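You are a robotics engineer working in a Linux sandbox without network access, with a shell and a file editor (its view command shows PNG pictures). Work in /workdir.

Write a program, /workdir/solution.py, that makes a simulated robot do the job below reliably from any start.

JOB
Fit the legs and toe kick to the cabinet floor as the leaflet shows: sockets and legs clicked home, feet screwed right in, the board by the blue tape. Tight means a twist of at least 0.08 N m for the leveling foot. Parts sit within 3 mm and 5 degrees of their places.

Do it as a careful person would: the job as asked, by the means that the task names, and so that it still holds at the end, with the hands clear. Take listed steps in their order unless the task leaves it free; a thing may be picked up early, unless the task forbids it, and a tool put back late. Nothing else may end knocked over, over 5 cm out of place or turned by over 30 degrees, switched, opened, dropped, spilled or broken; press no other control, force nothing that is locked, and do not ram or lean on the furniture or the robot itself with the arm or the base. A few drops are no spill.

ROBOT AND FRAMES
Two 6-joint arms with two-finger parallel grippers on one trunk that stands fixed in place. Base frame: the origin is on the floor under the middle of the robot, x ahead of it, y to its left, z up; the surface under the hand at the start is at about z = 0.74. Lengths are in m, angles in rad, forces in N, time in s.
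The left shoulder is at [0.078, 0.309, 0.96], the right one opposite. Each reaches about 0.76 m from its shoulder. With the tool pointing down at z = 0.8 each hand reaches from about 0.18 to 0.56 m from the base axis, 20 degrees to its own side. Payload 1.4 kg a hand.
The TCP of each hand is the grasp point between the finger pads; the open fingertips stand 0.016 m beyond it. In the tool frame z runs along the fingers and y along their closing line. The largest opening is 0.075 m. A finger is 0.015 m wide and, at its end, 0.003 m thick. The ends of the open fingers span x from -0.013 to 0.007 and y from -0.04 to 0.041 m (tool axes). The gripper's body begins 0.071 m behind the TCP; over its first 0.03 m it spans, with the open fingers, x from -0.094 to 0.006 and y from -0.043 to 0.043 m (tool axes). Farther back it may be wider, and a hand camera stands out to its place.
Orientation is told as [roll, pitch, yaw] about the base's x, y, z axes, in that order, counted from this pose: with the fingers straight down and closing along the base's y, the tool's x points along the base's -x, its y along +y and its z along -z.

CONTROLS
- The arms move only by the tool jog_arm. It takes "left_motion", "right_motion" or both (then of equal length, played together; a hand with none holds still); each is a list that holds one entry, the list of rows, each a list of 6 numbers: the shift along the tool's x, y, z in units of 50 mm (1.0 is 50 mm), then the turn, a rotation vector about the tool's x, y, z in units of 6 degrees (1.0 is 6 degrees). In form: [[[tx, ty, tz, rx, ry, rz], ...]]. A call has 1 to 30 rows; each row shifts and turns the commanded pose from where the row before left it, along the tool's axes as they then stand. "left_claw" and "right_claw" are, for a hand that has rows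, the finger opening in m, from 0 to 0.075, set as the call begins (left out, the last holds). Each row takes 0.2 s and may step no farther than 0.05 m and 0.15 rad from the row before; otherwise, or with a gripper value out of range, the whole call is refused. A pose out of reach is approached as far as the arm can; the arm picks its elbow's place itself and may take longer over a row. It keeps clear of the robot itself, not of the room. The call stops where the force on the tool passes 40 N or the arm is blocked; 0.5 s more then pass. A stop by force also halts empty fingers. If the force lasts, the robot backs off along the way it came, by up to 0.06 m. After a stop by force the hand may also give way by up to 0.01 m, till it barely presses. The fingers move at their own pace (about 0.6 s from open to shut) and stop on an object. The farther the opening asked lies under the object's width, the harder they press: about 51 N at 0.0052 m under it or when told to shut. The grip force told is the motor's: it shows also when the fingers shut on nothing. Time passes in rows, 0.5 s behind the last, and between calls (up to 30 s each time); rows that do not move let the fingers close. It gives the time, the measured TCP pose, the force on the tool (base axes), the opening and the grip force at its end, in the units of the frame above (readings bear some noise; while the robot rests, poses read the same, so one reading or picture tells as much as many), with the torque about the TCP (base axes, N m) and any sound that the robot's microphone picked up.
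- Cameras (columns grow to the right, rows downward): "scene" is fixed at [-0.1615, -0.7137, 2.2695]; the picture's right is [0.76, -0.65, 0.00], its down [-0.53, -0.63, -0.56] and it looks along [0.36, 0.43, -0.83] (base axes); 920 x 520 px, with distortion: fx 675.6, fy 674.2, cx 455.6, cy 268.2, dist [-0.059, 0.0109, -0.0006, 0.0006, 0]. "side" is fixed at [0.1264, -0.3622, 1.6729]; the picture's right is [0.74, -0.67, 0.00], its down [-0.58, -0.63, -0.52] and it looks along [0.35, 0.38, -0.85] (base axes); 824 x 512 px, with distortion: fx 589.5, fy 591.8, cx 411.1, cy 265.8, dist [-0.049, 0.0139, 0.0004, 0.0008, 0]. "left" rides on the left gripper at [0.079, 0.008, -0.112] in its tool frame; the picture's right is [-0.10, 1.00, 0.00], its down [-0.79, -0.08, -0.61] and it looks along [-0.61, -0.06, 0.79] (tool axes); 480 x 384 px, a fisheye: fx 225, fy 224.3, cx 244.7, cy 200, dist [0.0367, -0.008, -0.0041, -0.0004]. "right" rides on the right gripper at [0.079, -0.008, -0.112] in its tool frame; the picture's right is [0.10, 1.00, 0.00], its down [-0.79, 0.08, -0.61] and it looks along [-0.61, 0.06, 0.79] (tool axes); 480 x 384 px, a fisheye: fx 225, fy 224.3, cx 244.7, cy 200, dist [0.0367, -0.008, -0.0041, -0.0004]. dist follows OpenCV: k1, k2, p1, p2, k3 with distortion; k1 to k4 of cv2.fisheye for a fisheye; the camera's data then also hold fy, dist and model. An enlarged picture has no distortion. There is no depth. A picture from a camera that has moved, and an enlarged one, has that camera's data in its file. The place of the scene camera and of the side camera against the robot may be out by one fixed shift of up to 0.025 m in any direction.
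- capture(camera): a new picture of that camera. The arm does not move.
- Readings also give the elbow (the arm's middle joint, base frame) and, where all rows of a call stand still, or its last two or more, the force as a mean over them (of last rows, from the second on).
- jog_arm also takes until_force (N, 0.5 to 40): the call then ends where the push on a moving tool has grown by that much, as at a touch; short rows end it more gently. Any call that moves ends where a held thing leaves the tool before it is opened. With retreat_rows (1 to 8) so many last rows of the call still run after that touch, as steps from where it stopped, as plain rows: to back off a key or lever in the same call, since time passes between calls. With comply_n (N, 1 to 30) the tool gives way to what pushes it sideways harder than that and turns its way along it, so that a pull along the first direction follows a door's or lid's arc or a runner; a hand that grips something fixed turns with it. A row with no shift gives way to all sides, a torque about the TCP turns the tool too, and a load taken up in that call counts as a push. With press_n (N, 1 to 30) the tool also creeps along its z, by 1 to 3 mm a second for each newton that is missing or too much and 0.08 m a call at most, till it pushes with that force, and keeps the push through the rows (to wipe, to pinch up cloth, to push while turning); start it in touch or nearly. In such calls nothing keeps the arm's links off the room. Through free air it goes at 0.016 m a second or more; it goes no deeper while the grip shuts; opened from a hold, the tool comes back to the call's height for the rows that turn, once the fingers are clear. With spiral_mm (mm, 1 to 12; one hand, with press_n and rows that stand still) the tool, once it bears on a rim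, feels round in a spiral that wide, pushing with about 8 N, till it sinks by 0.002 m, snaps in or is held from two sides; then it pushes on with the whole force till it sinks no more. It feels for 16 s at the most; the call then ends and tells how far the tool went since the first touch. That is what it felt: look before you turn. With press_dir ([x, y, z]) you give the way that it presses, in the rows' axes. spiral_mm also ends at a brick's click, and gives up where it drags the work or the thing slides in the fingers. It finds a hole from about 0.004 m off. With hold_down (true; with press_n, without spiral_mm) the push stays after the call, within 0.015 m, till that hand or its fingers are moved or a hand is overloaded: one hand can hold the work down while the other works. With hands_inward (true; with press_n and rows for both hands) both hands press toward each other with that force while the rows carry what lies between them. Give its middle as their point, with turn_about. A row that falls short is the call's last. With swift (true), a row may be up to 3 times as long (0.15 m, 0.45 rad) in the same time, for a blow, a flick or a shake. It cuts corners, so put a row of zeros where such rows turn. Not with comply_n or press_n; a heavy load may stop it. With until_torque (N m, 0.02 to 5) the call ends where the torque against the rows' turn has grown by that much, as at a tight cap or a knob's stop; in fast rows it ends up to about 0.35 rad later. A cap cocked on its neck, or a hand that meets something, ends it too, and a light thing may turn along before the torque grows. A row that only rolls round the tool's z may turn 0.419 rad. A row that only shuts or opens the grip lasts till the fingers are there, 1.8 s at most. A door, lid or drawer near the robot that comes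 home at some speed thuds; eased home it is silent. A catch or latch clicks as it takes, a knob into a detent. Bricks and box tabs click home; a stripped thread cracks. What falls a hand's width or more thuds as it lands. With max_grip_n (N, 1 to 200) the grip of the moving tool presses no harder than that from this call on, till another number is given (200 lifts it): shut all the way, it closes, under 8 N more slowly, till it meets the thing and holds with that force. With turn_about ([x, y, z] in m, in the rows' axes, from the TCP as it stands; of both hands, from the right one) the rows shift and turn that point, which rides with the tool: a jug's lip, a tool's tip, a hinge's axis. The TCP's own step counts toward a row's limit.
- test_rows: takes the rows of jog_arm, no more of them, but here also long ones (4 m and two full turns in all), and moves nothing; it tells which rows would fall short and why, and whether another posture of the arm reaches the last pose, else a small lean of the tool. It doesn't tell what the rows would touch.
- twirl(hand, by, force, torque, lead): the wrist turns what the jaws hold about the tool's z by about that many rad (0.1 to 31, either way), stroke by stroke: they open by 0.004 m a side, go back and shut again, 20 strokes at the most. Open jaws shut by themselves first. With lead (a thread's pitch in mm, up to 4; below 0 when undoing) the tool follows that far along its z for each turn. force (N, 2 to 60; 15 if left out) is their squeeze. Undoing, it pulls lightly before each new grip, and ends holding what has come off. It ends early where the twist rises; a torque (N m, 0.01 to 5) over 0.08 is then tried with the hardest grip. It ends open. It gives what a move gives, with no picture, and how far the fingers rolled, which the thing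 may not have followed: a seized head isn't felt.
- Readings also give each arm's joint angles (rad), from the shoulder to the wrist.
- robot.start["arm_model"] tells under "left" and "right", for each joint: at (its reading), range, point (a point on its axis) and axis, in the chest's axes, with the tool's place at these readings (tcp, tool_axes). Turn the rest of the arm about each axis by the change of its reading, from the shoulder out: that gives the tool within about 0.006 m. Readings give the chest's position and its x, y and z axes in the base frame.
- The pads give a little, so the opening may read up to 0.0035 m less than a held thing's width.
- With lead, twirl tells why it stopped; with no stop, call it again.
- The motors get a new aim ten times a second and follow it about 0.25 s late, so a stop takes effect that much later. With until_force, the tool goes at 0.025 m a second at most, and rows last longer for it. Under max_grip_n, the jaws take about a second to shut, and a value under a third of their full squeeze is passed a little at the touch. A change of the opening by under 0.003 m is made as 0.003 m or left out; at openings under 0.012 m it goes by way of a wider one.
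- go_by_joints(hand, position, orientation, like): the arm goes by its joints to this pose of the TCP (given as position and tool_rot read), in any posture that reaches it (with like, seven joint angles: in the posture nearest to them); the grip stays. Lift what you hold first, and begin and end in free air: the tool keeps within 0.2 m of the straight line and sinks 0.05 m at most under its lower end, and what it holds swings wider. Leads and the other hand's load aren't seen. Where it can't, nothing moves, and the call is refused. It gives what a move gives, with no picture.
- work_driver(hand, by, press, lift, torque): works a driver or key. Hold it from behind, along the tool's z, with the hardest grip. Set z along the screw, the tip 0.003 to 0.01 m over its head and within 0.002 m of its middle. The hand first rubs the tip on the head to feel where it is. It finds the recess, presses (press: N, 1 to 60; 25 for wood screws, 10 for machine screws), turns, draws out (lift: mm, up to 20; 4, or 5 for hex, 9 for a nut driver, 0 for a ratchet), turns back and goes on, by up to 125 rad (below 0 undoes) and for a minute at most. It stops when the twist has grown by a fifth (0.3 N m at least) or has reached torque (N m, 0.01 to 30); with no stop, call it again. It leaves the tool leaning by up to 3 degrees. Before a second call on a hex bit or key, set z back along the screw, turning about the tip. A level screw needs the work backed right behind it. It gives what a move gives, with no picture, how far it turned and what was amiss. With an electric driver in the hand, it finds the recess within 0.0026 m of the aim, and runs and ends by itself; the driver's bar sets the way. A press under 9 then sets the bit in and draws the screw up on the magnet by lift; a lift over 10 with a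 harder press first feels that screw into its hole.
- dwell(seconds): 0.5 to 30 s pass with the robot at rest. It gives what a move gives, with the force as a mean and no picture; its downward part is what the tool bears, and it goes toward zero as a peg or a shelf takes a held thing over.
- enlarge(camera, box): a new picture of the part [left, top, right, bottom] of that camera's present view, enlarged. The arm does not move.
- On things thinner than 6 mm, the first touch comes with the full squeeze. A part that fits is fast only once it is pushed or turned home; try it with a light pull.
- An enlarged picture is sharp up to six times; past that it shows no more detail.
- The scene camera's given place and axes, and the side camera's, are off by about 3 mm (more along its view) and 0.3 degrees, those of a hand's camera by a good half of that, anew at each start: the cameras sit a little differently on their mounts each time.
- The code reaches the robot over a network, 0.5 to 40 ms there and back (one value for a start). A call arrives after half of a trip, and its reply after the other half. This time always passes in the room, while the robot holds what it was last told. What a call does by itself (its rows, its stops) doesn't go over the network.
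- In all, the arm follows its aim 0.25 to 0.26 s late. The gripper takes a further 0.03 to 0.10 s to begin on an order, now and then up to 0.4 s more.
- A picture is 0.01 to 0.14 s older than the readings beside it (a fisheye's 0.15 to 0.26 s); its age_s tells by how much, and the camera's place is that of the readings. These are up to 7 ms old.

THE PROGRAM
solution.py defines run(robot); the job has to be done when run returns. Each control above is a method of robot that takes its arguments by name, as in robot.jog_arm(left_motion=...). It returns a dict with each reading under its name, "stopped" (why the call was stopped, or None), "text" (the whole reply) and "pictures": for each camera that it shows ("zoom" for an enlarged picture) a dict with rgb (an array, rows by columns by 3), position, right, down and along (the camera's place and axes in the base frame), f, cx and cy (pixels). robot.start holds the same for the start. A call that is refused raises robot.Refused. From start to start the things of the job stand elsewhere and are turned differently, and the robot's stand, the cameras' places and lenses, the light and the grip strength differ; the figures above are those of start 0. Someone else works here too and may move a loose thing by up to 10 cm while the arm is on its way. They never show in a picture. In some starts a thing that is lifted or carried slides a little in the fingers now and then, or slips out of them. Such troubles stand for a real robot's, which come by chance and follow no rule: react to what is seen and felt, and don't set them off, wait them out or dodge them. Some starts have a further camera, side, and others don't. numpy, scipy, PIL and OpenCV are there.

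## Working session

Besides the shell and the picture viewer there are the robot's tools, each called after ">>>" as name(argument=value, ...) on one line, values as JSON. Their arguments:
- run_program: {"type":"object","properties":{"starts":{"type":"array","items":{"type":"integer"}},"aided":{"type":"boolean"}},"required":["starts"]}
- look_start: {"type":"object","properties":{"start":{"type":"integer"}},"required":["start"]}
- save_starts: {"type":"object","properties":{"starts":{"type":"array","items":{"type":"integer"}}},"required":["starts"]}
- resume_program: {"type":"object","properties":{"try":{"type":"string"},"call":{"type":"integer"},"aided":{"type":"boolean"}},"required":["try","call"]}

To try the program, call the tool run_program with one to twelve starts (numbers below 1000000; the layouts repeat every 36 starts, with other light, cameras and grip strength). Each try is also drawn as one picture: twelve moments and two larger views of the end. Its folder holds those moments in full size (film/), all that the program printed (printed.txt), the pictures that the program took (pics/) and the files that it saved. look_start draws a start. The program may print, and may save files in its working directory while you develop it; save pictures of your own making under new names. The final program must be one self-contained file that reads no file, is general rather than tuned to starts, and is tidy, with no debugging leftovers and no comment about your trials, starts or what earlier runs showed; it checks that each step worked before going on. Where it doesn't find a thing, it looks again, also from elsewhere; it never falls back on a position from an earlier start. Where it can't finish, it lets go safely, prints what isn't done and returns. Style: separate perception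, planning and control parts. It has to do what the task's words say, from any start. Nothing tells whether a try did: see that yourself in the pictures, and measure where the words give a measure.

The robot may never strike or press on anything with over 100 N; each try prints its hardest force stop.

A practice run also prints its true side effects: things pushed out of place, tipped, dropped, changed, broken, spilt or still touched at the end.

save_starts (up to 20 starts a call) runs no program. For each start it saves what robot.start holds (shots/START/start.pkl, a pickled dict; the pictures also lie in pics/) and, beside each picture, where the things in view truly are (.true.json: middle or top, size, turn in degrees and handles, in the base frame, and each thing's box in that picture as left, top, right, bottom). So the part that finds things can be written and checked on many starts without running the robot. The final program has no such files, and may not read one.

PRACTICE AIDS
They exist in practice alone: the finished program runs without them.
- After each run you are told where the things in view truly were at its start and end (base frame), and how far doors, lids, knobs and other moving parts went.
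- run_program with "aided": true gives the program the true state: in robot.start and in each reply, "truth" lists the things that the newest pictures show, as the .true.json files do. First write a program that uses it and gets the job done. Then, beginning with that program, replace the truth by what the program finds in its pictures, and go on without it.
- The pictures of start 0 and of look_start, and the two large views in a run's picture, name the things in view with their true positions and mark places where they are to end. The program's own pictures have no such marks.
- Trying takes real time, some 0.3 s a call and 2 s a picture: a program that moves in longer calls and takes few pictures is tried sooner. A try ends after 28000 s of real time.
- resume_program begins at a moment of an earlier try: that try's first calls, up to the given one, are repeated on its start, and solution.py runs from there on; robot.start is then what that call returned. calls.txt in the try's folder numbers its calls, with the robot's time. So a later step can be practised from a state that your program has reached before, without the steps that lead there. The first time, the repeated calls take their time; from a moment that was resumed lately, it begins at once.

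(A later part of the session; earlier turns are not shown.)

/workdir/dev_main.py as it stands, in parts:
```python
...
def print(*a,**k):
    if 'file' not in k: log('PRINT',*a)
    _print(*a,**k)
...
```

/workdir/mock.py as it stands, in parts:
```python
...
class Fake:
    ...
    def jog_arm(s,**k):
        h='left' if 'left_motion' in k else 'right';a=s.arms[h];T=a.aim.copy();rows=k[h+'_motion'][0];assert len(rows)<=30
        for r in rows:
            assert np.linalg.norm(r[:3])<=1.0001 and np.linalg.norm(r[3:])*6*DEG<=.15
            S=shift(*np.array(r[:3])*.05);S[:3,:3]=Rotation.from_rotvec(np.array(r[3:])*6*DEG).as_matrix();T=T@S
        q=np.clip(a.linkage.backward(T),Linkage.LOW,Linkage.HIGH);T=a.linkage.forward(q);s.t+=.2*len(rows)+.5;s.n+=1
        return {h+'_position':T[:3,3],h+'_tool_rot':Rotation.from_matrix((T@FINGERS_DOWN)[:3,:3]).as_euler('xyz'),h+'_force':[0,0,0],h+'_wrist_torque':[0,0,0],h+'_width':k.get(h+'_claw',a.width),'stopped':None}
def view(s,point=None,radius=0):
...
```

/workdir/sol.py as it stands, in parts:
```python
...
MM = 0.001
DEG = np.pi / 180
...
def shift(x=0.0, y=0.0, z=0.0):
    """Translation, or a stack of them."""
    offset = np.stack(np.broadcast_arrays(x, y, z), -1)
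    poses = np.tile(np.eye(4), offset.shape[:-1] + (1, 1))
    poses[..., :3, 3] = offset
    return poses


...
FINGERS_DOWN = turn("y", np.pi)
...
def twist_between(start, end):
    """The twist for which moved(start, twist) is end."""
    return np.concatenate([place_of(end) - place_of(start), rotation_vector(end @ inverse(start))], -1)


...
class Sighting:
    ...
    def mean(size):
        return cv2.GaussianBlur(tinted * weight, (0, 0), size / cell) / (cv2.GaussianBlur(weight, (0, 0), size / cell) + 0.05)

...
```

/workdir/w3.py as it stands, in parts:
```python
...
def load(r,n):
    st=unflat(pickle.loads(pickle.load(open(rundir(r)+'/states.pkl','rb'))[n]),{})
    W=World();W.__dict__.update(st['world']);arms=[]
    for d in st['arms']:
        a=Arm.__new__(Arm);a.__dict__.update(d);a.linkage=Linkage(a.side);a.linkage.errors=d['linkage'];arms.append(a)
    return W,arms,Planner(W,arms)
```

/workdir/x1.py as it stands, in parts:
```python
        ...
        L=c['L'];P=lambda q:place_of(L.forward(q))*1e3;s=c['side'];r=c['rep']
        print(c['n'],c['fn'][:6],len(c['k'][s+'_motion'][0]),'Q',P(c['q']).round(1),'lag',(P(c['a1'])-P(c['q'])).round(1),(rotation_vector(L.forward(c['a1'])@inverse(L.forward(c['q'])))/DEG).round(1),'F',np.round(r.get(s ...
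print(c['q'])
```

```bash
cd /workdir && cat > x42.py <<'EOF'
import pickle,glob,sys
from sol import *
np.set_printoptions(precision=1,suppress=True,linewidth=200)
rows=[]
for f in sorted(glob.glob('runs/044_*/trials.pkl')):
    R=pickle.load(open(f,'rb'));C=pickle.load(open(f.replace('trials','calls'),'rb'))
    idx=[i for i,c in enumerate(C) if abs(c[3].get(c[1]+'_claw',0)-.038)<1e-6 and len(c[3][c[1]+'_motion'][0])==11]
    for r,i in zip(R,idx):
        def rd(c):
            s=c[1];rep=c[4];P=shift(*rep[s+'_position']);P[:3,:3]=Rotation.from_euler('xyz',rep[s+'_tool_rot']).as_matrix()@FINGERS_DOWN[:3,:3];return P,np.array(rep.get(s+'_mean force') or rep[s+'_force']),np.array(rep[s+'_wrist_torque'])
        P0,F0,T0=rd(C[i-2]);Pa,Fa,Ta=rd(C[i-1]);Pb,Fb,Tb=rd(C[i]);t=twist_between(Pa,Pb);u=twist_between(P0,Pa)
        B=r['truth'][0][0];rows.append((B[3],f[14:16],r['manner'],u[[0,2]]/MM,-u[4]/DEG,t[[0,2]]/MM,-t[4]/DEG,(Fa-Fb)[[0,2]],(Ta-Tb)[1]*100,[c[0] for c in r['held'][1]]))
for r in sorted(rows,key=lambda r:r[0]):
    if r[0]<8 or r[1] in('39','47','41'): print('t%d s%s %s rest%s %.1f | open%s %.1f dF%s dT%.0f'%r[:9],r[9])
a=np.array([[*r[3],r[4],*r[5],r[6],*r[7],r[8],np.mean(r[9])] for r in rows]);ok=np.array([r[0]<5 for r in rows])
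np.set_printoptions(precision=2);print(a[ok].mean(0),a[ok].std(0));print(a[~ok].mean(0),a[~ok].std(0))
EOF
python x42.py; python -c "import mujoco" 2>&1 | tail -1; which gcc cc g++ clang
```

```text
t1 s39 (2.2, 3.5, 1, 0) rest[-0.6 -0.4] -0.5 | open[8.6 1.2] 2.0 dF[-1.4  1. ] dT13 [13.0, 13.0]
t1 s39 (1.6, 2.5, 0.5, -1) rest[0.7 0. ] -1.0 | open[ 6.  -0.7] 1.5 dF[-4.2 -0.2] dT2 [13.0, 13.0]
t1 s40 (1.0, 2.5, 0.5, 0) rest[-0.1  0.2] -0.4 | open[-0.3  0.5] -0.1 dF[-2.5  3.2] dT7 [12.1, 12.1]
t1 s41 (1.6, 2.5, 0.5, 0) rest[-0.3  2.2] -0.5 | open[ 3.8 -0.1] 0.8 dF[1.  0.8] dT11 [12.0, 12.0]
t1 s41 (1.6, 1.5, 0.5, 0) rest[-0.3  1. ] -0.2 | open[4.1 0.7] 1.0 dF[6.1 2.8] dT5 [12.0, 12.0]
t1 s47 (1.6, 2.5, 0.5, 1) rest[-0.3  0.8] -0.0 | open[4.2 0.1] 0.9 dF[ 0.2 -0. ] dT4 [12.0, 13.0]
t2 s40 (2.2, 3.5, 1, 0) rest[-0.5  0.2] -0.2 | open[-0.2  0.8] -0.2 dF[3.3 6.7] dT11 [12.1, 12.1]
t2 s41 (1.6, 2.5, 0.5, 1) rest[0.2 1.2] -0.3 | open[2.7 1.2] 0.9 dF[6.6 2.1] dT14 [12.0, 12.0]
t3 s38 (1.6, 2.5, 0.5, 1) rest[0.1 1.7] -0.4 | open[ 1.3 -2.7] 0.2 dF[-1.4  1. ] dT-2 [12.0, 13.0]
t7 s41 (1.0, 2.5, 0.5, 0) rest[0. 1.] -0.9 | open[ 4.6 -1.3] 1.3 dF[-1.7  1.8] dT10 [12.0, 12.0]
t7 s41 (1.6, 2.5, 0.5, 0) rest[-0.4  0.7] -0.4 | open[3.8 1. ] 0.9 dF[6.2 1.9] dT9 [12.0, 12.0]
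t7 s41 (1.6, 2.5, 0, 0) rest[-0.6  0.7] -0.6 | open[ 2.  -0.2] 0.5 dF[3.4 1.3] dT7 [12.0, 12.0]
t7 s47 (1.6, 2.5, 0.5, 0) rest[0.4 0.7] -0.5 | open[3.6 0. ] 0.9 dF[-4.7 -2. ] dT3 [12.0, 13.0]
t9 s41 (1.6, 2.5, 0.5, 0) rest[-0.4  0.7] -0.5 | open[5. 2.] 0.9 dF[-2.4 -0.5] dT7 [12.0, 12.0]
t9 s41 (2.2, 3.5, 1, 0) rest[-0.1  0.7] -0.9 | open[ 7.  -0.5] 1.9 dF[-5.8  0.2] dT7 [12.0, 12.0]
t9 s47 (2.2, 3.5, 1, 0) rest[-0.5  1. ] -0.3 | open[-0.6  0. ] -0.1 dF[-5.8 -0.7] dT6 [12.0, 13.0]
t10 s41 (1.6, 2.5, 0.5, -1) rest[-0.3  1.1] -0.7 | open[ 3.5 -1.3] 1.1 dF[-5.2 -0. ] dT5 [12.0, 12.0]
t10 s47 (1.6, 1.5, 0.5, 0) rest[0.2 0.6] -0.0 | open[2.8 0.1] 0.7 dF[ 0.6 -0.6] dT4 [12.0, 13.0]
t10 s47 (1.6, 2.5, 0.5, -1) rest[-0.2  0.7] -0.3 | open[2.9 0.3] 0.7 dF[-2.7 -0.1] dT1 [12.0, 13.0]
t10 s47 (1.6, 2.5, 0.5, 0) rest[-0.3  1.2] -0.3 | open[ 3.3 -0.4] 0.8 dF[-1.2 -0.7] dT6 [12.0, 13.0]
t10 s47 (1.6, 2.5, 0, 0) rest[-0.3  1. ] -0.2 | open[2.1 0.4] 0.3 dF[2.6 0.8] dT0 [12.0, 13.0]
t10 s47 (1.0, 2.5, 0.5, 0) rest[-0.3  0.8] -0.2 | open[3.8 0.8] 0.8 dF[ 0.3 -0.8] dT5 [12.0, 13.0]
t10 s47 (1.6, 2.5, 0.5, 0) rest[-0.3  0.7] -0.2 | open[4.2 0.4] 1.1 dF[-4.3 -1.2] dT6 [12.0, 13.0]
t12 s39 (1.6, 2.5, 0.5, 0) rest[-0.7  0.4] -0.4 | open[ 5.1 -0.7] 1.2 dF[0.4 3. ] dT4 [13.0, 13.0]
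t12 s39 (1.6, 2.5, 0, 0) rest[-0.8  0.4] -0.4 | open[3.5 0.3] 0.5 dF[1.3 2.6] dT8 [13.0, 13.0]
t12 s39 (1.0, 2.5, 0.5, 0) rest[-0.9  0.3] -0.3 | open[ 4.3 -0.6] 0.9 dF[-0.3  1.7] dT2 [13.0, 13.0]
t12 s39 (1.6, 1.5, 0.5, 0) rest[-0.4  0.4] -0.4 | open[6.  0.6] 1.2 dF[-0.2  1.6] dT4 [13.0, 13.0]
t12 s39 (1.6, 2.5, 0.5, 0) rest[-0.4  0.4] -0.7 | open[7.  0.3] 1.8 dF[-2.2 -0.2] dT5 [13.0, 13.0]
t12 s39 (1.6, 2.5, 0.5, 0) rest[ 0.1 -0.1] -0.7 | open[7.8 0.1] 1.8 dF[-3.4  1.2] dT10 [13.0, 13.0]
t12 s39 (1.6, 2.5, 0.5, 1) rest[-0.5  0.1] -0.8 | open[8.6 1.9] 1.9 dF[-4.2 -1.1] dT9 [13.0, 13.0]
[-0.12  0.77 -0.39  3.36  0.11  0.78  0.86  1.92  7.22 12.36] [0.38 0.8  0.27 2.72 1.15 0.68 3.54 2.01 5.12 0.39]
[-0.24  0.65 -0.34  2.85 -0.13  0.69 -0.86  1.5   5.58 12.42] [0.46 0.61 0.24 2.44 1.51 0.65 3.22 2.55 3.64 0.29]which: no gcc in (/usr/local/sbin:/usr/local/bin:/usr/sbin:/usr/bin:/sbin:/bin)
which: no cc in (/usr/local/sbin:/usr/local/bin:/usr/sbin:/usr/bin:/sbin:/bin)
which: no g++ in (/usr/local/sbin:/usr/local/bin:/usr/sbin:/usr/bin:/sbin:/bin)
which: no clang in (/usr/local/sbin:/usr/local/bin:/usr/sbin:/usr/bin:/sbin:/bin)
```

```bash
cd /workdir && cat runs/043_start11/printed.txt | cut -c1-230; cat runs/042_start11/printed.txt | cut -c1-200 | head -12; sed -n 30,45p dev_f.py
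```

```text
friction [0.08 0.26 0.23 0.28 0.39 0.46] [0.57 1.6  1.44 0.06 0.09 0.1 ] sag [ 0.02  0.26 -0.03  1.64 -0.24 -0.47]
(-1.5, 2.5, 6, 0, 17, 3) (3.8 2.2 r1.6) (3.3 -0.8 r1.6) 116 53 t1 c12/0,12/1 | rest (2.4 -0.1 r1.1) 116 53 t0 c12/0,12/1 | ajar (4.1 -1.5 r1.5) 118 52 t3 c11/4,12/5 <2.4 r-3.1> | laid (8.6 -0.2 r1.8) 119 52 t5 c11/4,12/5 | OPEN 11
(-1.5, 2.5, 6, 1, 17, 3) (4.0 4.0 r1.7) (3.0 -2.1 r1.3) 116 53 t1 c12/1,12/1 | rest (2.8 -1.0 r1.1) 116 53 t0 c12/1,12/1 | ajar (10.3 -1.7 r2.3) 120 52 t5 c12/5,12/5 <4.2 r-5.0> | laid (13.9 -1.4 r2.3) 121 52 t9 c12/4,12/5 | OPEN 
(-2.5, 3, 6, 0, 18, 3) (4.0 4.6 r2.7) (3.0 -2.0 r2.3) 116 53 t1 c12/1,12/1 | rest (2.3 -0.9 r1.8) 116 53 t1 c12/1,12/2 | ajar (4.6 -2.5 r2.4) 118 52 t3 c12/4,12/5 <2.4 r-2.7> | laid (8.4 -2.7 r2.5) 119 52 t5 c12/4,12/5 | OPEN 119 
(-2.5, 3, 6, 1, 18, 3) (3.9 3.4 r2.5) (3.4 -1.2 r2.5) 116 53 t2 c12/1,12/1 | rest (2.9 -0.7 r2.1) 116 53 t1 c12/1,12/1 | ajar (10.6 -0.0 r3.4) 119 52 t5 c12/5,12/5 <4.0 r-4.7> | laid (13.9 -1.3 r3.3) 121 52 t8 c12/4,12/5 | OPEN 11
(0, 2.5, 6, 0, 38, 0) (3.8 3.8 r0.1) (3.2 -1.4 r0.1) 117 53 t1 c12/1,12/1 | rest (2.3 -1.2 r-0.4) 117 53 t1 c12/1,12/1 | ajar (3.2 -1.2 r-0.2) 118 52 t2 c12/2,12/2 <2.1 r-1.7>
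(0, 2.5, 6, 1, 38, 0) (3.6 0.1 r0.2) (2.9 -1.0 r0.0) 117 53 t1 c12/1,12/1 | rest (2.7 -0.8 r-0.2) 117 53 t1 c12/1,12/1 | ajar (2.6 -0.2 r-0.3) 118 52 t2 c12/2,12/2 <2.2 r-1.8>
(1, 2.5, 6, 0, 38, 0) (2.8 3.4 r-1.2) (1.9 -2.1 r-1.4) 118 52 t2 c12/2,12/2 | rest (1.4 -1.2 r-1.8) 118 52 t2 c12/2,12/2 | ajar (3.2 -1.9 r-1.5) 118 52 t2 c12/2,12/2 <2.9 r-2.6>
(1, 2.5, 6, 1, 38, 0) (3.6 3.9 r-1.0) (2.6 -2.1 r-1.1) 118 52 t2 c12/2,12/2 | rest (2.6 -1.1 r-1.6) 118 52 t2 c12/2,12/2 | ajar (2.4 -0.7 r-1.8) 118 52 t3 c12/3,12/3 <3.0 r-2.2>
t 580 n 440 fitted 12
0 17 1.1685540037371807
0 closing 8.9 -103.0 41.1 40.5
3 closing 12.2 -103.0 40.5 40.1
6 closing 15.0 -103.0 40.5 39.8
9 closing 17.9 -103.0 40.5 40.1
12 closing 21.2 -103.0 40.8 40.5
15 closing 24.3 -103.0 41.1 40.8
18 closing 27.1 -103.0 41.5 40.8
21 closing 0.4 -103.0 41.5 40.8
24 closing 3.1 -103.0 41.5 40.8
27 closing 6.2 -103.0 41.5 40.8
30 closing 9.2 -103.0 41.1 40.5
        def at(): t=twist_between(np.eye(4),inverse(home)@arm.linkage.true_pose(arm.joints)@load.seat);return '(%.1f %.1f r%.1f)'%(t[1]/MM,t[2]/MM,t[3]/DEG)
        def seen():
            b=Thing(BOARD,home);hold,arm.load=arm.load,None;m=S.gauge_left_board(b,[w,arm]);arm.load=hold
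            return 'None' if m is None else '<%.1f r%.1f>'%(m[1]/MM,m[3]/DEG)
        g=lambda y,z:home@shift(0,y*MM,z*MM)@turn('x',-tilt*DEG)
        n.to(g(0,2.5));n.to(g(1.6,2.5),pull*out);s=[str((tilt,pull,push,last,gap,way)),at()]
        n.to(g(1.6,1),pull*out);n.to(g(1.6,-1),pull*out-push*UP);s+=[at(),rt(job,w)]
        n.rest(last*out-3*UP);s+=['| rest',at(),rt(job,w)]
        arm.play([],claw=gap*MM,rest=5);s+=['| ajar',at(),rt(job,w),seen()]
        if way:
            p0=arm.pose
            for _ in range(4):
                left=way*MM-(place_of(arm.pose)-place_of(p0))@out
                if left>.4*MM: arm.steer(shift(*left*out)@arm.pose,step=.3*MM)
            s+=['| laid',at(),rt(job,w)]
            arm.play([],claw=38*MM,rest=12);s+=['| OPEN',rt(job,w),seen()]
```

```bash
cd /workdir; ls; wc -l src/*; cat src/f_fit.py
```

```text
__pycache__
cal.pkl
cal2.pkl
dev_1.py
dev_2.py
dev_b.py
dev_c.py
dev_f.py
dev_head.py
dev_lean.py
dev_main.py
dev_r.py
dev_s.py
dev_survey.py
dev_t.py
dev_x.py
dev_y.py
devcam.py
devexp.py
devkin.py
devlib.py
dv.sh
e1.py
e2.py
ed.py
lg.sh
lib_truth.py
log.txt
m0.txt
m1.txt
mk.sh
mock.py
pics
runs
shots
show_truth.py
sol.py
solution.py
src
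src_bak1
src_bak2
src_bak3
src_bak4
src_bak5
src_bak6
src_bak7
src_bak8
src_bak9
start0
t1.py
t2.py
t3.py
t4.py
t5.py
t6.py
t7.py
t8.py
t9.py
u1.py
u2.py
u3.py
u4.py
u5.py
u6.py
u7.py
u8.py
u9.py
v
w0.py
w1.py
w2.py
w3.py
w4.py
w5.py
w6.py
x1.py
x10.py
x11.py
x12.py
x13.py
x14.py
x15.py
x16.py
x17.py
x18.py
x19.py
x2.py
x20.py
x21.py
x22.py
x23.py
x24.py
x25.py
x26.py
x27.py
x28.py
x29.py
x3.py
x30.py
x31.py
x32.py
x33.py
x34.py
x35.py
x4.py
x40.py
x41.py
x42.py
x5.py
x6.py
x7.py
x8.py
x9.py
y1.py
y2.py
z1.py
z2.py
z3.py
z4.py
z5.py
   471 src/a_base.py
   440 src/b_see.py
   440 src/c_plan.py
   261 src/d_act.py
   395 src/e_job.py
   465 src/f_fit.py
   157 src/g_job.py
  2629 total


DIP = 7 * MM  # fine moves end with this much of a descent
FULL_TURN = 2 * np.pi * THREAD_LENGTH / THREAD_PITCH  # takes a foot to the end of its thread
FREE_RUN, SURELY_TIGHT = FULL_TURN - 45 * DEG, FULL_TURN + 90 * DEG
TIGHT = 0.08  # N m
BOARD_WEIGHT = 3.0
RUNNING_PUSH, TIGHTENING_PUSH = 5.0, 13.0  # these raise the friction of the socket, against which a foot is turned


class Fitter:
    """The hands' skills. Each checks its result and raises Setback if that is amiss."""

    def __init__(self, world, planner, scout):
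        self.world, self.planner, self.scout = world, planner, scout

    # ---------------------------------------------------------------- taking and leaving

    def over(self, arm, tool, thing):
        """The tool's pose, raised until the fingertips clear the top of the thing."""
        top = apply(thing.pose, thing.shape.corners)[:, 2].max()
        return self.planner.above(arm, tool, max(HOVER, top + 28 * MM - tool[2, 3]))

    def close_in(self, arm, thing, grasp, opening, measure):
        """Bring the open fingers round a thing, measuring it anew on the way. They stay over whatever their tips touch."""
        planned, raised = thing.middle, 0.0
        self.scout.go(arm, arm.linkage.read_joints(self.over(arm, thing.pose @ grasp, thing)), opening)
        for count in range(7):
            measure(count > 0)
            goal = shift(0, 0, raised) @ thing.pose @ grasp
            if np.linalg.norm(thing.middle - planned) > 25 * MM or arm.linkage.slack(arm.linkage.read_joints(goal)) < -0.05:
                raise Setback(f"the {thing.shape.name} is not where the hand can take it")
            if np.linalg.norm(place_of(goal) - place_of(arm.pose)) < (1.5 + 0.3 * count) * MM:
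                break
            stopped = arm.steer(goal, 6 * MM, DIP, until_force=10)
            short = arm.pose[2, 3] - goal[2, 3]
            if stopped or short > 2.5 * MM and arm.read_pose[2, 3] - arm.aim[2, 3] > 4.5 * MM:
                raised += max(short, 0) + 1 * MM
                if raised > 7.5 * MM:
                    raise Setback(f"something is in the fingers' way to the {thing.shape.name}")
        arm.tare()

    def seize(self, move):
        """Close the fingers on a loose thing; returns the opening with which they came."""
        arm, thing = move.arm, move.thing
        opening = self.planner.roomy_costs(arm, (thing.pose @ move.grasp)[None], move.width, HOVER, [thing])[1][0]
        self.close_in(arm, thing, move.grasp, opening, lambda again: self.scout.sight(arm, thing, again))
        arm.grip()
        self.world.loose.remove(thing)
        arm.load = Load(thing, inverse(arm.pose) @ thing.pose, move.width)
        arm.load.seat[1, 3] -= apply(arm.load.seat, thing.shape.middle)[1]
        return opening

    def take(self, move):
        arm, thing, opening = move.arm, move.thing, self.seize(move)
        if not arm.holds(move.width) or arm.steer(self.planner.above(arm, arm.pose, HOVER), 8 * MM, until_force=14):
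            self.world.lose(thing)
            self.let_go(arm, opening)
            raise Setback(f"the {thing.shape.name} did not come up with the hand")
        self.check_hold(arm)
        if not self.scout.sight_load(arm, 0.0):
            raise Setback(f"the {thing.shape.name} in the hand can't be made out")
        aside = np.clip(apply(arm.load.seat, thing.shape.middle)[1], -2 * MM, 2 * MM)
        arm.linkage.errors[12] -= aside / 2
        arm.load.seat[1, 3] -= aside / 2

    @staticmethod
    def check_hold(arm):
        if not arm.holds(arm.load.width):
            raise Setback(f"the {arm.load.thing.shape.name} slipped out of the hand")

    def let_go(self, arm, opening):
        """Open the fingers and lift them clear of what they held."""
        thing = arm.load.thing
        arm.relax()
        thing.pose, arm.load = arm.pose @ arm.load.seat, None
        arm.play([], claw=opening, rest=4)
        arm.steer(self.over(arm, arm.pose, thing), step=8 * MM)

    def carry(self, arm, goal, rise, pressed=False):
        """Bring the load over its goal; returns the goal as spun for the arm, and the opening to let go with."""
        goal, opening = self.planner.spin_for(arm, goal, rise, pressed)
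        self.scout.go(arm, arm.linkage.read_joints(shift(0, 0, rise) @ goal @ inverse(arm.load.seat)))
        self.check_hold(arm)
        return goal, opening

    def set_down(self, arm, goal):
        """Stand or lay the load on the panel."""
        thing = arm.load.thing
        goal, opening = self.carry(arm, goal, 22 * MM)
        seen_level = inverse(self.world.panel.pose)
        goal = self.scout.sight_panel(arm, arm.view()).pose @ seen_level @ goal
        if thing.shape is not BOARD:
            self.scout.sight_load(arm, 0.2)
        goal = spun_like(goal, thing.pose) if thing.shape.round else goal
        for height in (9 * MM, 5 * MM):
            arm.steer(shift(0, 0, height) @ goal @ inverse(arm.load.seat), 6 * MM, DIP)
        arm.tare()
        arm.steer(shift(0, 0, -2.5 * MM) @ goal @ inverse(arm.load.seat), step=1.5 * MM, until_force=3.5)
        self.let_go(arm, opening)
        self.world.loose.append(thing)
        if thing.shape is not BOARD:
            self.scout.sight(arm, thing)

    def back_off(self, arm):
        """Lift a hand out from among the parts."""
        arm.relax()
        if self.planner.clearance(arm, arm.joints[None], arm.width, load=arm.load)[0] < 15 * MM:
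            if not arm.load and 5 * MM < arm.width < 60 * MM:
                arm.play([], claw=arm.width + 12 * MM, rest=4)
            arm.steer(self.planner.above(arm, arm.pose, 45 * MM), step=6 * MM, until_force=20)

    def put_aside(self, arm):
        """Set the load down wherever the hand can."""
        self.set_down(arm, self.planner.resting_place(arm))

    def lower_and_let_go(self, arm):
        """As a last resort, lower the load straight down until it rests on something, and leave it there."""
        arm.tare()
        bottom = apply(arm.pose @ arm.load.seat, arm.load.thing.shape.corners)[:, 2].min()
        arm.steer(shift(0, 0, TABLE_Z - bottom) @ arm.pose, step=2 * MM, until_force=4)
        self.let_go(arm, opening_for(arm.load.width))

    def drag(self, thing, arm, tool, draw, push, measure):
        """Hook a thing with the shut fingertips and draw it along under a push."""
        hook = inverse(thing.pose) @ tool
        self.scout.go(arm, arm.linkage.read_joints(self.planner.above(arm, tool, 25 * MM)), 0.0)
        for height in (14 * MM, 9 * MM):
            measure()
            arm.steer(self.planner.above(arm, thing.pose @ hook, height), step=6 * MM, until_force=8)
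        arm.tare()
        arm.steer(thing.pose @ hook, step=1.5 * MM, until_force=3)
        shares = np.linspace(0, 1, 12)[:, None]
        arm.bear(shift(*(shares * draw).T) @ arm.pose, np.minimum(4 * shares, 1) * push, FINGERTIP, [arm.lag] * len(shares), until_force=22)
        arm.relax()
        arm.steer(self.planner.above(arm, shift(*-6 * MM * unit(draw)) @ arm.pose, 40 * MM), step=6 * MM)

    def rake(self, thing, arm, tool, draw):
        """Draw a part nearer that is too far to grasp."""
        self.drag(thing, arm, shift(0, 0, -4 * MM) @ tool, draw, 1.5 * unit(draw) - 2 * UP, lambda: self.scout.sight(arm, thing))
        thing.pose = shift(*draw) @ thing.pose
        self.world.lose(thing)

    def pull_panel(self, arm, tool, draw):
        """Draw the panel a little nearer by its far edge."""
        panel = self.world.panel
        self.drag(panel, arm, tool, draw + 7 * MM * unit(draw), 6 * unit(draw) - 2.5 * UP, lambda: self.scout.sight_panel(arm, arm.view()))
        self.world.move_panel(shift(*draw) @ panel.pose)
        self.scout.check_panel()

    # ---------------------------------------------------------------- putting parts in

    def line_up(self, arm, gauge):
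        """Steer the load to just over the mouth of its place, as the gauge shows it; returns its home."""
        load, shape = arm.load, arm.load.thing.shape
        for count in range(10):
            self.check_hold(arm)
            home = gauge()
            home = spun_like(home, load.thing.pose) if shape.round else home
            misses = apply(inverse(home) @ load.thing.pose, TIPS.get(shape, np.zeros((1, 3))))
            misses[:, :2] -= TIPS.get(shape, np.zeros((1, 3)))[:, :2]
            gap, aside = misses[:, 2].min() - DEPTH[shape], np.linalg.norm(misses[:, :2], axis=1).max()
            askew = np.linalg.norm(rotation_vector(load.thing.pose @ inverse(home)))
            near = (0.45 + 0.2 * count + 0.8 * (shape is BOARD)) * MM
            if count and gap < 8 * MM and aside < near and askew < (1.2 + 0.2 * count) * DEG:
                break
            if askew > 5 * DEG and np.isinf(self.planner.pose_costs(arm, (home @ inverse(load.seat))[None], load.width, 0, reserve=0)[0]):
                raise Setback(f"the {shape.name} has shifted in the hand")
            wanted = home @ shift(0, 0, DEPTH[shape] + (4.5 if count else 6.5) * MM)
            if askew < 0.7 * DEG and shape is not BOARD:
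                wanted[:3, :3] = load.thing.pose[:3, :3]
            arm.steer(wanted @ inverse(load.seat), 4 * MM, DIP, until_force=9)
        return home

    def slide_in(self, arm, gauge, rest=0.0):
        """Slide the load into the mouth of its place and on toward its rest height.

        Returns the plunge and its depth at which the load is to rest, or None twice if the load does not enter.
        """
        load, shape = arm.load, arm.load.thing.shape
        for _ in range(2):
            home = self.line_up(arm, gauge)
            height = apply(inverse(home) @ load.thing.pose, TIPS.get(shape, np.zeros((1, 3))))[:, 2].mean()
            plunge, mouth = Plunge(arm, place_of(load.seat) * (shape is not BOARD), -home[:3, 2]), height - DEPTH[shape]
            plunge.go(mouth + 8 * MM)
            if plunge.depth < mouth + 5 * MM:
                plunge.wiggle(5, 2.5 * MM)
                plunge.go(mouth + 9 * MM)
            self.check_hold(arm)
            if plunge.depth > mouth + 5 * MM:
                plunge.go(height - rest + 1 * MM, until_force=7)
                return plunge, height - rest
            plunge.go(mouth - 9 * MM)
        return None, None

    @staticmethod
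    def press_home(plunge, force, done):
        """Press until done; in between, let the hand give way to whatever wedges the load."""
        for attempt in range(3):
            if not done():
                if attempt:
                    plunge.arm.relax()
                    plunge.start = shift(*-plunge.depth * plunge.down) @ plunge.arm.pose
                    plunge.wiggle(min(force, 12), 1.5 * MM)
                plunge.press(force + 3 * attempt, done)

    def present(self, arm, hole):
        """Bring the load over its place and see how it now sits in the hand; returns the opening to let go with.

        A leg is measured on the way, over the bare panel, for its end is lost against a dark socket.
        """
        shape = arm.load.thing.shape
        home, rise = self.world.home(shape, hole), DEPTH[shape] + 18 * MM
        if shape is LEG:
            inward = 70 * MM * unit((place_of(self.world.panel.pose) - place_of(home)) * [1, 1, 0])
            goal = self.planner.spin_for(arm, home, rise, True)[0]
            joints = arm.linkage.read_joints(shift(*inward + rise * UP) @ goal @ inverse(arm.load.seat))
            if arm.linkage.slack(joints) > SLACK / 2:
                self.scout.go(arm, joints)
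                self.check_hold(arm)
                self.scout.sight_load(arm, 0.18)
        opening = self.carry(arm, home, rise, shape in CLICKING)[1]
        if shape is not LEG:
            self.scout.sight_load(arm, 0.22)
        return opening

    def insert(self, arm, hole, lean):
        """Slide the load into its place and press it home; what takes it may lean by so many degrees."""
        shape, clicks = arm.load.thing.shape, arm.clicks
        rest = THREAD_LENGTH if shape is FOOT else 0.0
        for _ in range(2):
            opening = self.present(arm, hole)
            plunge, bottom = self.slide_in(arm, lambda: self.scout.gauge(arm, hole, lean), rest)
            if plunge:
                break
        else:
            raise Setback(f"the {shape.name} would not go into its place")
        if shape in CLICKING:
            self.press_home(plunge, 32, lambda: arm.clicks > clicks)
        else:
            plunge.press(5)
            self.press_home(plunge, 7, lambda: plunge.depth > bottom - 2 * MM)
        unheard = shape in CLICKING and arm.clicks <= clicks
        self.leave(arm, hole, opening, rest, -np.inf if unheard else 3.5 * MM, arm.clicks > clicks)

    def press_again(self, move, hole):
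        """Grip a part that stands in its place without having clicked, and press it home."""
        arm, opening = move.arm, self.seize(move)
        self.check_hold(arm)
        clicks = arm.clicks
        self.press_home(Plunge(arm, place_of(arm.load.seat)), 32, lambda: arm.clicks > clicks)
        self.leave(arm, hole, opening, 0.0, (3.5 if arm.clicks > clicks else 1.5) * MM, arm.clicks > clicks)

    def leave(self, arm, hole, opening, rest, tolerance, clicked):
        """Let go of a part in its place, and see that it stands within the tolerance of its rest height."""
        thing, shape, home = arm.load.thing, arm.load.thing.shape, clicked
        self.let_go(arm, opening)
        thing.pose = self.world.home(shape, hole) @ shift(0, 0, rest)
        self.world.fitted[shape, hole] = thing
        try:
            height = self.scout.height_of_fitted(arm, shape, hole, rise=2.5 if clicked else 5)
            home = clicked if height is None else height < rest + tolerance
        finally:
            if not home:
                self.world.unfit(shape, hole)
        if not home:
            raise Setback(f"the {shape.name} did not go right home")

    # ---------------------------------------------------------------- the board

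    def pinch_board(self, move, pinch, force):
        """Close the fingers lightly on the board. From above it shows poorly, so the hand finds its way by the panel."""
        arm, board = move.arm, move.thing
        local = inverse(self.world.panel.pose) @ board.pose

        def measure(again):
            self.scout.match_panel(arm, arm.view())
            board.pose = self.world.panel.pose @ local

        self.close_in(arm, board, pinch, BOARD_OPENING, measure)
        start = arm.pose
        arm.grip(force)
        self.world.loose.remove(board)
        arm.load = Load(board, inverse(move.grasp), move.width)
        return start

    def take_board(self, move, pinch, force, share=0.2):
        """Lift the board out of its stand, let it swing into line with the fingers, and only then grip it hard.

        Fingers that pinch it askew would wedge it in the stand, so the hand pushes its top the other way.
        """
        arm, start = move.arm, self.pinch_board(move, pinch, force)
        skew = rotation_vector(pinch @ inverse(move.grasp))[0]
        push = share * force * np.clip(skew / (8 * DEG), -1, 1) * move.thing.pose[:3, 1] + BOARD_WEIGHT * UP
        way = [self.planner.above(arm, start, rise) for rise in np.arange(0, 28, 1.5) * MM]
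        arm.bear(way, [push] * len(way), np.zeros(3), [arm.lag] * len(way))
        arm.grip(30)
        for rise in np.arange(33, 97, 7) * MM:
            if rise < 41 * MM or arm.width > move.width + 1 * MM:
                way.append(self.planner.above(arm, shift(*0.6 * (27 * MM - rise) * self.world.panel.pose[:3, 1]) @ start, rise))
                arm.steer(way[-1], step=3 * MM, rest=1)
        arm.grip()
        if arm.width > move.width + 3 * MM:
            any(arm.steer(pose, step=3 * MM, until_force=6) for pose in way[:18:-1] + way[18::-6])
            self.let_go(arm, BOARD_OPENING)
            raise Setback("the board did not come out of its stand")
        self.check_hold(arm)
        if abs(move.grasp[0, 3]) > 20 * MM:  # off its middle, the board may have tipped in the fingers
            self.scout.gauge_held_board(arm, self.scout.watch_board(arm), SHIFTED_BOARD)

    def insert_board(self, arm):
        """Slide the board down into both channels; it arrives with its foot swung away from the legs."""
        arrival = self.planner.board_lean(arm) @ shift(0, 9 * MM, 0) @ turn("x", 7 * DEG)
        self.carry(arm, self.world.home(BOARD, None) @ arrival, DEPTH[BOARD] + 25 * MM)
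        self.scout.gauge_held_board(arm, self.scout.watch_board(arm, face=True), SHIFTED_BOARD)
        lean, nudge, watcher = self.planner.board_lean(arm), Nudge(arm), self.scout.watch_board(arm)
        plunge, bottom = self.slide_in(arm, lambda: self.scout.gauge_held_board(arm, watcher) @ lean)
        if not plunge:
            raise Setback("the board would not go into the clips")
        plunge.press(8)
        if plunge.depth < bottom - 4 * MM:
            self.press_home(plunge, 14, lambda: plunge.depth > bottom - 4 * MM)
        arm.relax()
        self.leave_board(nudge, watcher)

    def stand_board(self, nudge, watcher, far=1.6, pull=2.5, last=0.5, tilt=0.0):
        """Centre the board in its channels and stand it on their floors.

        A clip has play on its socket, and tips over under the board unless its ring has been drawn out against the socket.
        """
        arm = nudge.arm
        arm.steer(shift(0, 0, 3 * MM) @ arm.pose, step=2 * MM)
        home = self.scout.gauge_held_board(arm, watcher)
        _, aside, height = apply(inverse(home) @ arm.load.thing.pose, TIPS[BOARD]).T
        if np.abs(aside).max() > 6 * MM or height.max() > 10 * MM:
            raise Setback("the board is not in its channels")
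        outward, home = home[:3, 1], home @ turn("x", -tilt * DEG)
        nudge.to(home @ shift(0, 0, 2.5 * MM))
        for height, down in ((2.5, 0), (1, 0), (-1, 6)):
            nudge.to(home @ shift(0, far * MM, height * MM), pull * outward - down * UP)
        nudge.rest(last * outward - BOARD_WEIGHT * UP)

    def regrip_board(self, arm, load):
        arm.steer(self.world.home(BOARD, None) @ inverse(load.seat), step=2 * MM)
        arm.grip(18)
        arm.grip()
        arm.load = load
        self.check_hold(arm)

    def leave_board(self, nudge, watcher):
        """Stand the board up and let go of it; grip it again for as long as it then leans."""
        arm, load = nudge.arm, nudge.arm.load
        for count in range(8):
            if count:
                self.regrip_board(arm, load)
            self.stand_board(nudge, watcher)
            arm.play([], claw=LEAVING_OPENING, rest=10)
            arm.load = None
            if self.scout.board_is_home(load.thing, [watcher, arm]):
                break
        self.world.loose.append(load.thing)
        arm.steer(self.over(arm, arm.pose, load.thing), step=6 * MM)
        if not self.scout.board_is_home(load.thing, [watcher, arm]):
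            raise Setback("the board does not stand straight in its clips")
        self.world.fitted[BOARD, None] = self.world.loose.pop()

    # ---------------------------------------------------------------- screwing

    def foot_height(self, arm, hole):
        height = self.scout.height_of_fitted(arm, FOOT, hole)
        if height is None:
            raise Setback("the foot to be screwed in can't be made out")
        return height

    def stroke(self, crank, hole, steps, push):
        def counted():
            for step in steps:
                self.world.turned[hole] += step
                yield step

        crank.stroke(counted(), push)

    def watch_crank(self, crank, hole):
        """Check that the open hand is still round the foot's home, and that the foot sinks as it should."""
        height = self.foot_height(crank.arm, hole)
        if np.linalg.norm(crank.miss(self.world.home(FOOT, hole))[:2]) > 4 * MM:
            raise Setback("the hand has strayed from the foot")
        if abs(height - crank.height) > 3.2 * MM:
            self.world.turned[hole] = np.clip(FULL_TURN * (1 - (height - 1 * MM) / THREAD_LENGTH), 0, FREE_RUN)
            self.world.tight.discard(hole)
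            raise Setback("the foot does not follow its thread")

    def screw(self, hole):
        """Screw a foot in until it is tight."""
        foot, turned = self.world.fitted[FOOT, hole], self.world.turned
        height = THREAD_LENGTH * max(1 - turned[hole] / FULL_TURN, 0)
        foot.pose = self.world.home(FOOT, hole) @ shift(0, 0, THREAD_LENGTH / 2)
        arm, grasp, sweep = self.planner.stroke(foot)
        foot.pose = self.world.home(FOOT, hole) @ shift(0, 0, height)
        self.close_in(arm, foot, grasp, opening_for(FOOT_WIDTH), lambda again: self.foot_height(arm, hole))
        crank = Crank(arm, self.world.home(FOOT, hole), grasp, sweep, height)
        crank.rehearse(lambda: self.scout.sight_panel(arm, arm.view()) and self.world.home(FOOT, hole))
        while turned[hole] < FREE_RUN - 1 * DEG:
            self.stroke(crank, hole, [min(sweep, FREE_RUN - turned[hole])], RUNNING_PUSH)
            self.watch_crank(crank, hole)
        (self.tighten_with_clip if hole in CLIP_HOLES else self.tighten)(crank, hole)
        self.watch_crank(crank, hole)
        self.world.screwed.add(hole)
        arm.steer(self.over(arm, arm.pose, foot), 8 * MM)

    def tighten(self, crank, hole):
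        """Turn a foot on past the end of its thread, where its leg turns along, and press harder until the twist is enough."""
        push = TIGHTENING_PUSH
        while hole not in self.world.tight:
            if push > 2 * TIGHTENING_PUSH:
                raise Setback("the foot does not come tight")
            self.stroke(crank, hole, np.array([0.8, 0.1, 0.1]) * crank.sweep, push)
            if self.world.turned[hole] > SURELY_TIGHT:
                push += 4
                if crank.added_twist > TIGHT:
                    self.world.tight.add(hole)

    def tighten_with_clip(self, crank, hole):
        """Turn a foot on in small steps until it is tight, while the other hand's camera watches the clip on its leg.

        A clip that is taken past its home is taken on round, for turning back would loosen the foot.
        """
        channel, span, world = apply(self.world.home(CLIP, hole), CLIP_CHANNEL.middle), 24 * DEG, self.world
        seen = []  # the clip's turn, and the foot's

        def next_step():
            """How far to turn on; None if the clip is hidden where it matters."""
            yaw = self.scout.clip_turn(watcher, hole)
            if yaw is None:
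                far = hole in world.tight and seen and seen[-1][0] % (2 * np.pi) + seen[-1][1] - world.turned[hole] > 2 * span
                return span if far else None
            seen.append((yaw, world.turned[hole]))
            yaws = np.array(seen)[:, 0]
            followed = wrap(np.median(yaws[:5]) - yaws[-2:])
            if followed.min() > 2.5 * DEG or crank.added_twist > TIGHT * (1.2 if followed[-1] > 1 * DEG else 1.8):
                world.tight.add(hole)
            if hole not in world.tight:
                return (0.2 if followed[-1] > 2.5 * DEG else 1.5 if followed[-1] > 1 * DEG else 3.2) * DEG
            left = yaw % (2 * np.pi)
            return 0.0 if abs(yaw) < 4.5 * DEG else max(left - 14 * DEG, 0.7 * left)

        def steps():
            room = span
            while room > 1 * DEG and (step := next_step()):
                yield min(room, step)
                room -= step

        for first in np.array([0, 0.5, 1, 0.25, 0.75]) * (crank.sweep - span):
            crank.swing(first + span)
            swept = crank.arm.body()
            crank.swing(first)
            watcher = self.scout.post_watcher(crank.arm, channel, 0.38, 50 * DEG, swept)
            for _ in range(25):
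                step = next_step()
                if step == 0:
                    return
                if step is None:
                    break
                self.stroke(crank, hole, steps(), TIGHTENING_PUSH)
        raise Setback("the clip does not come round to its place")
```

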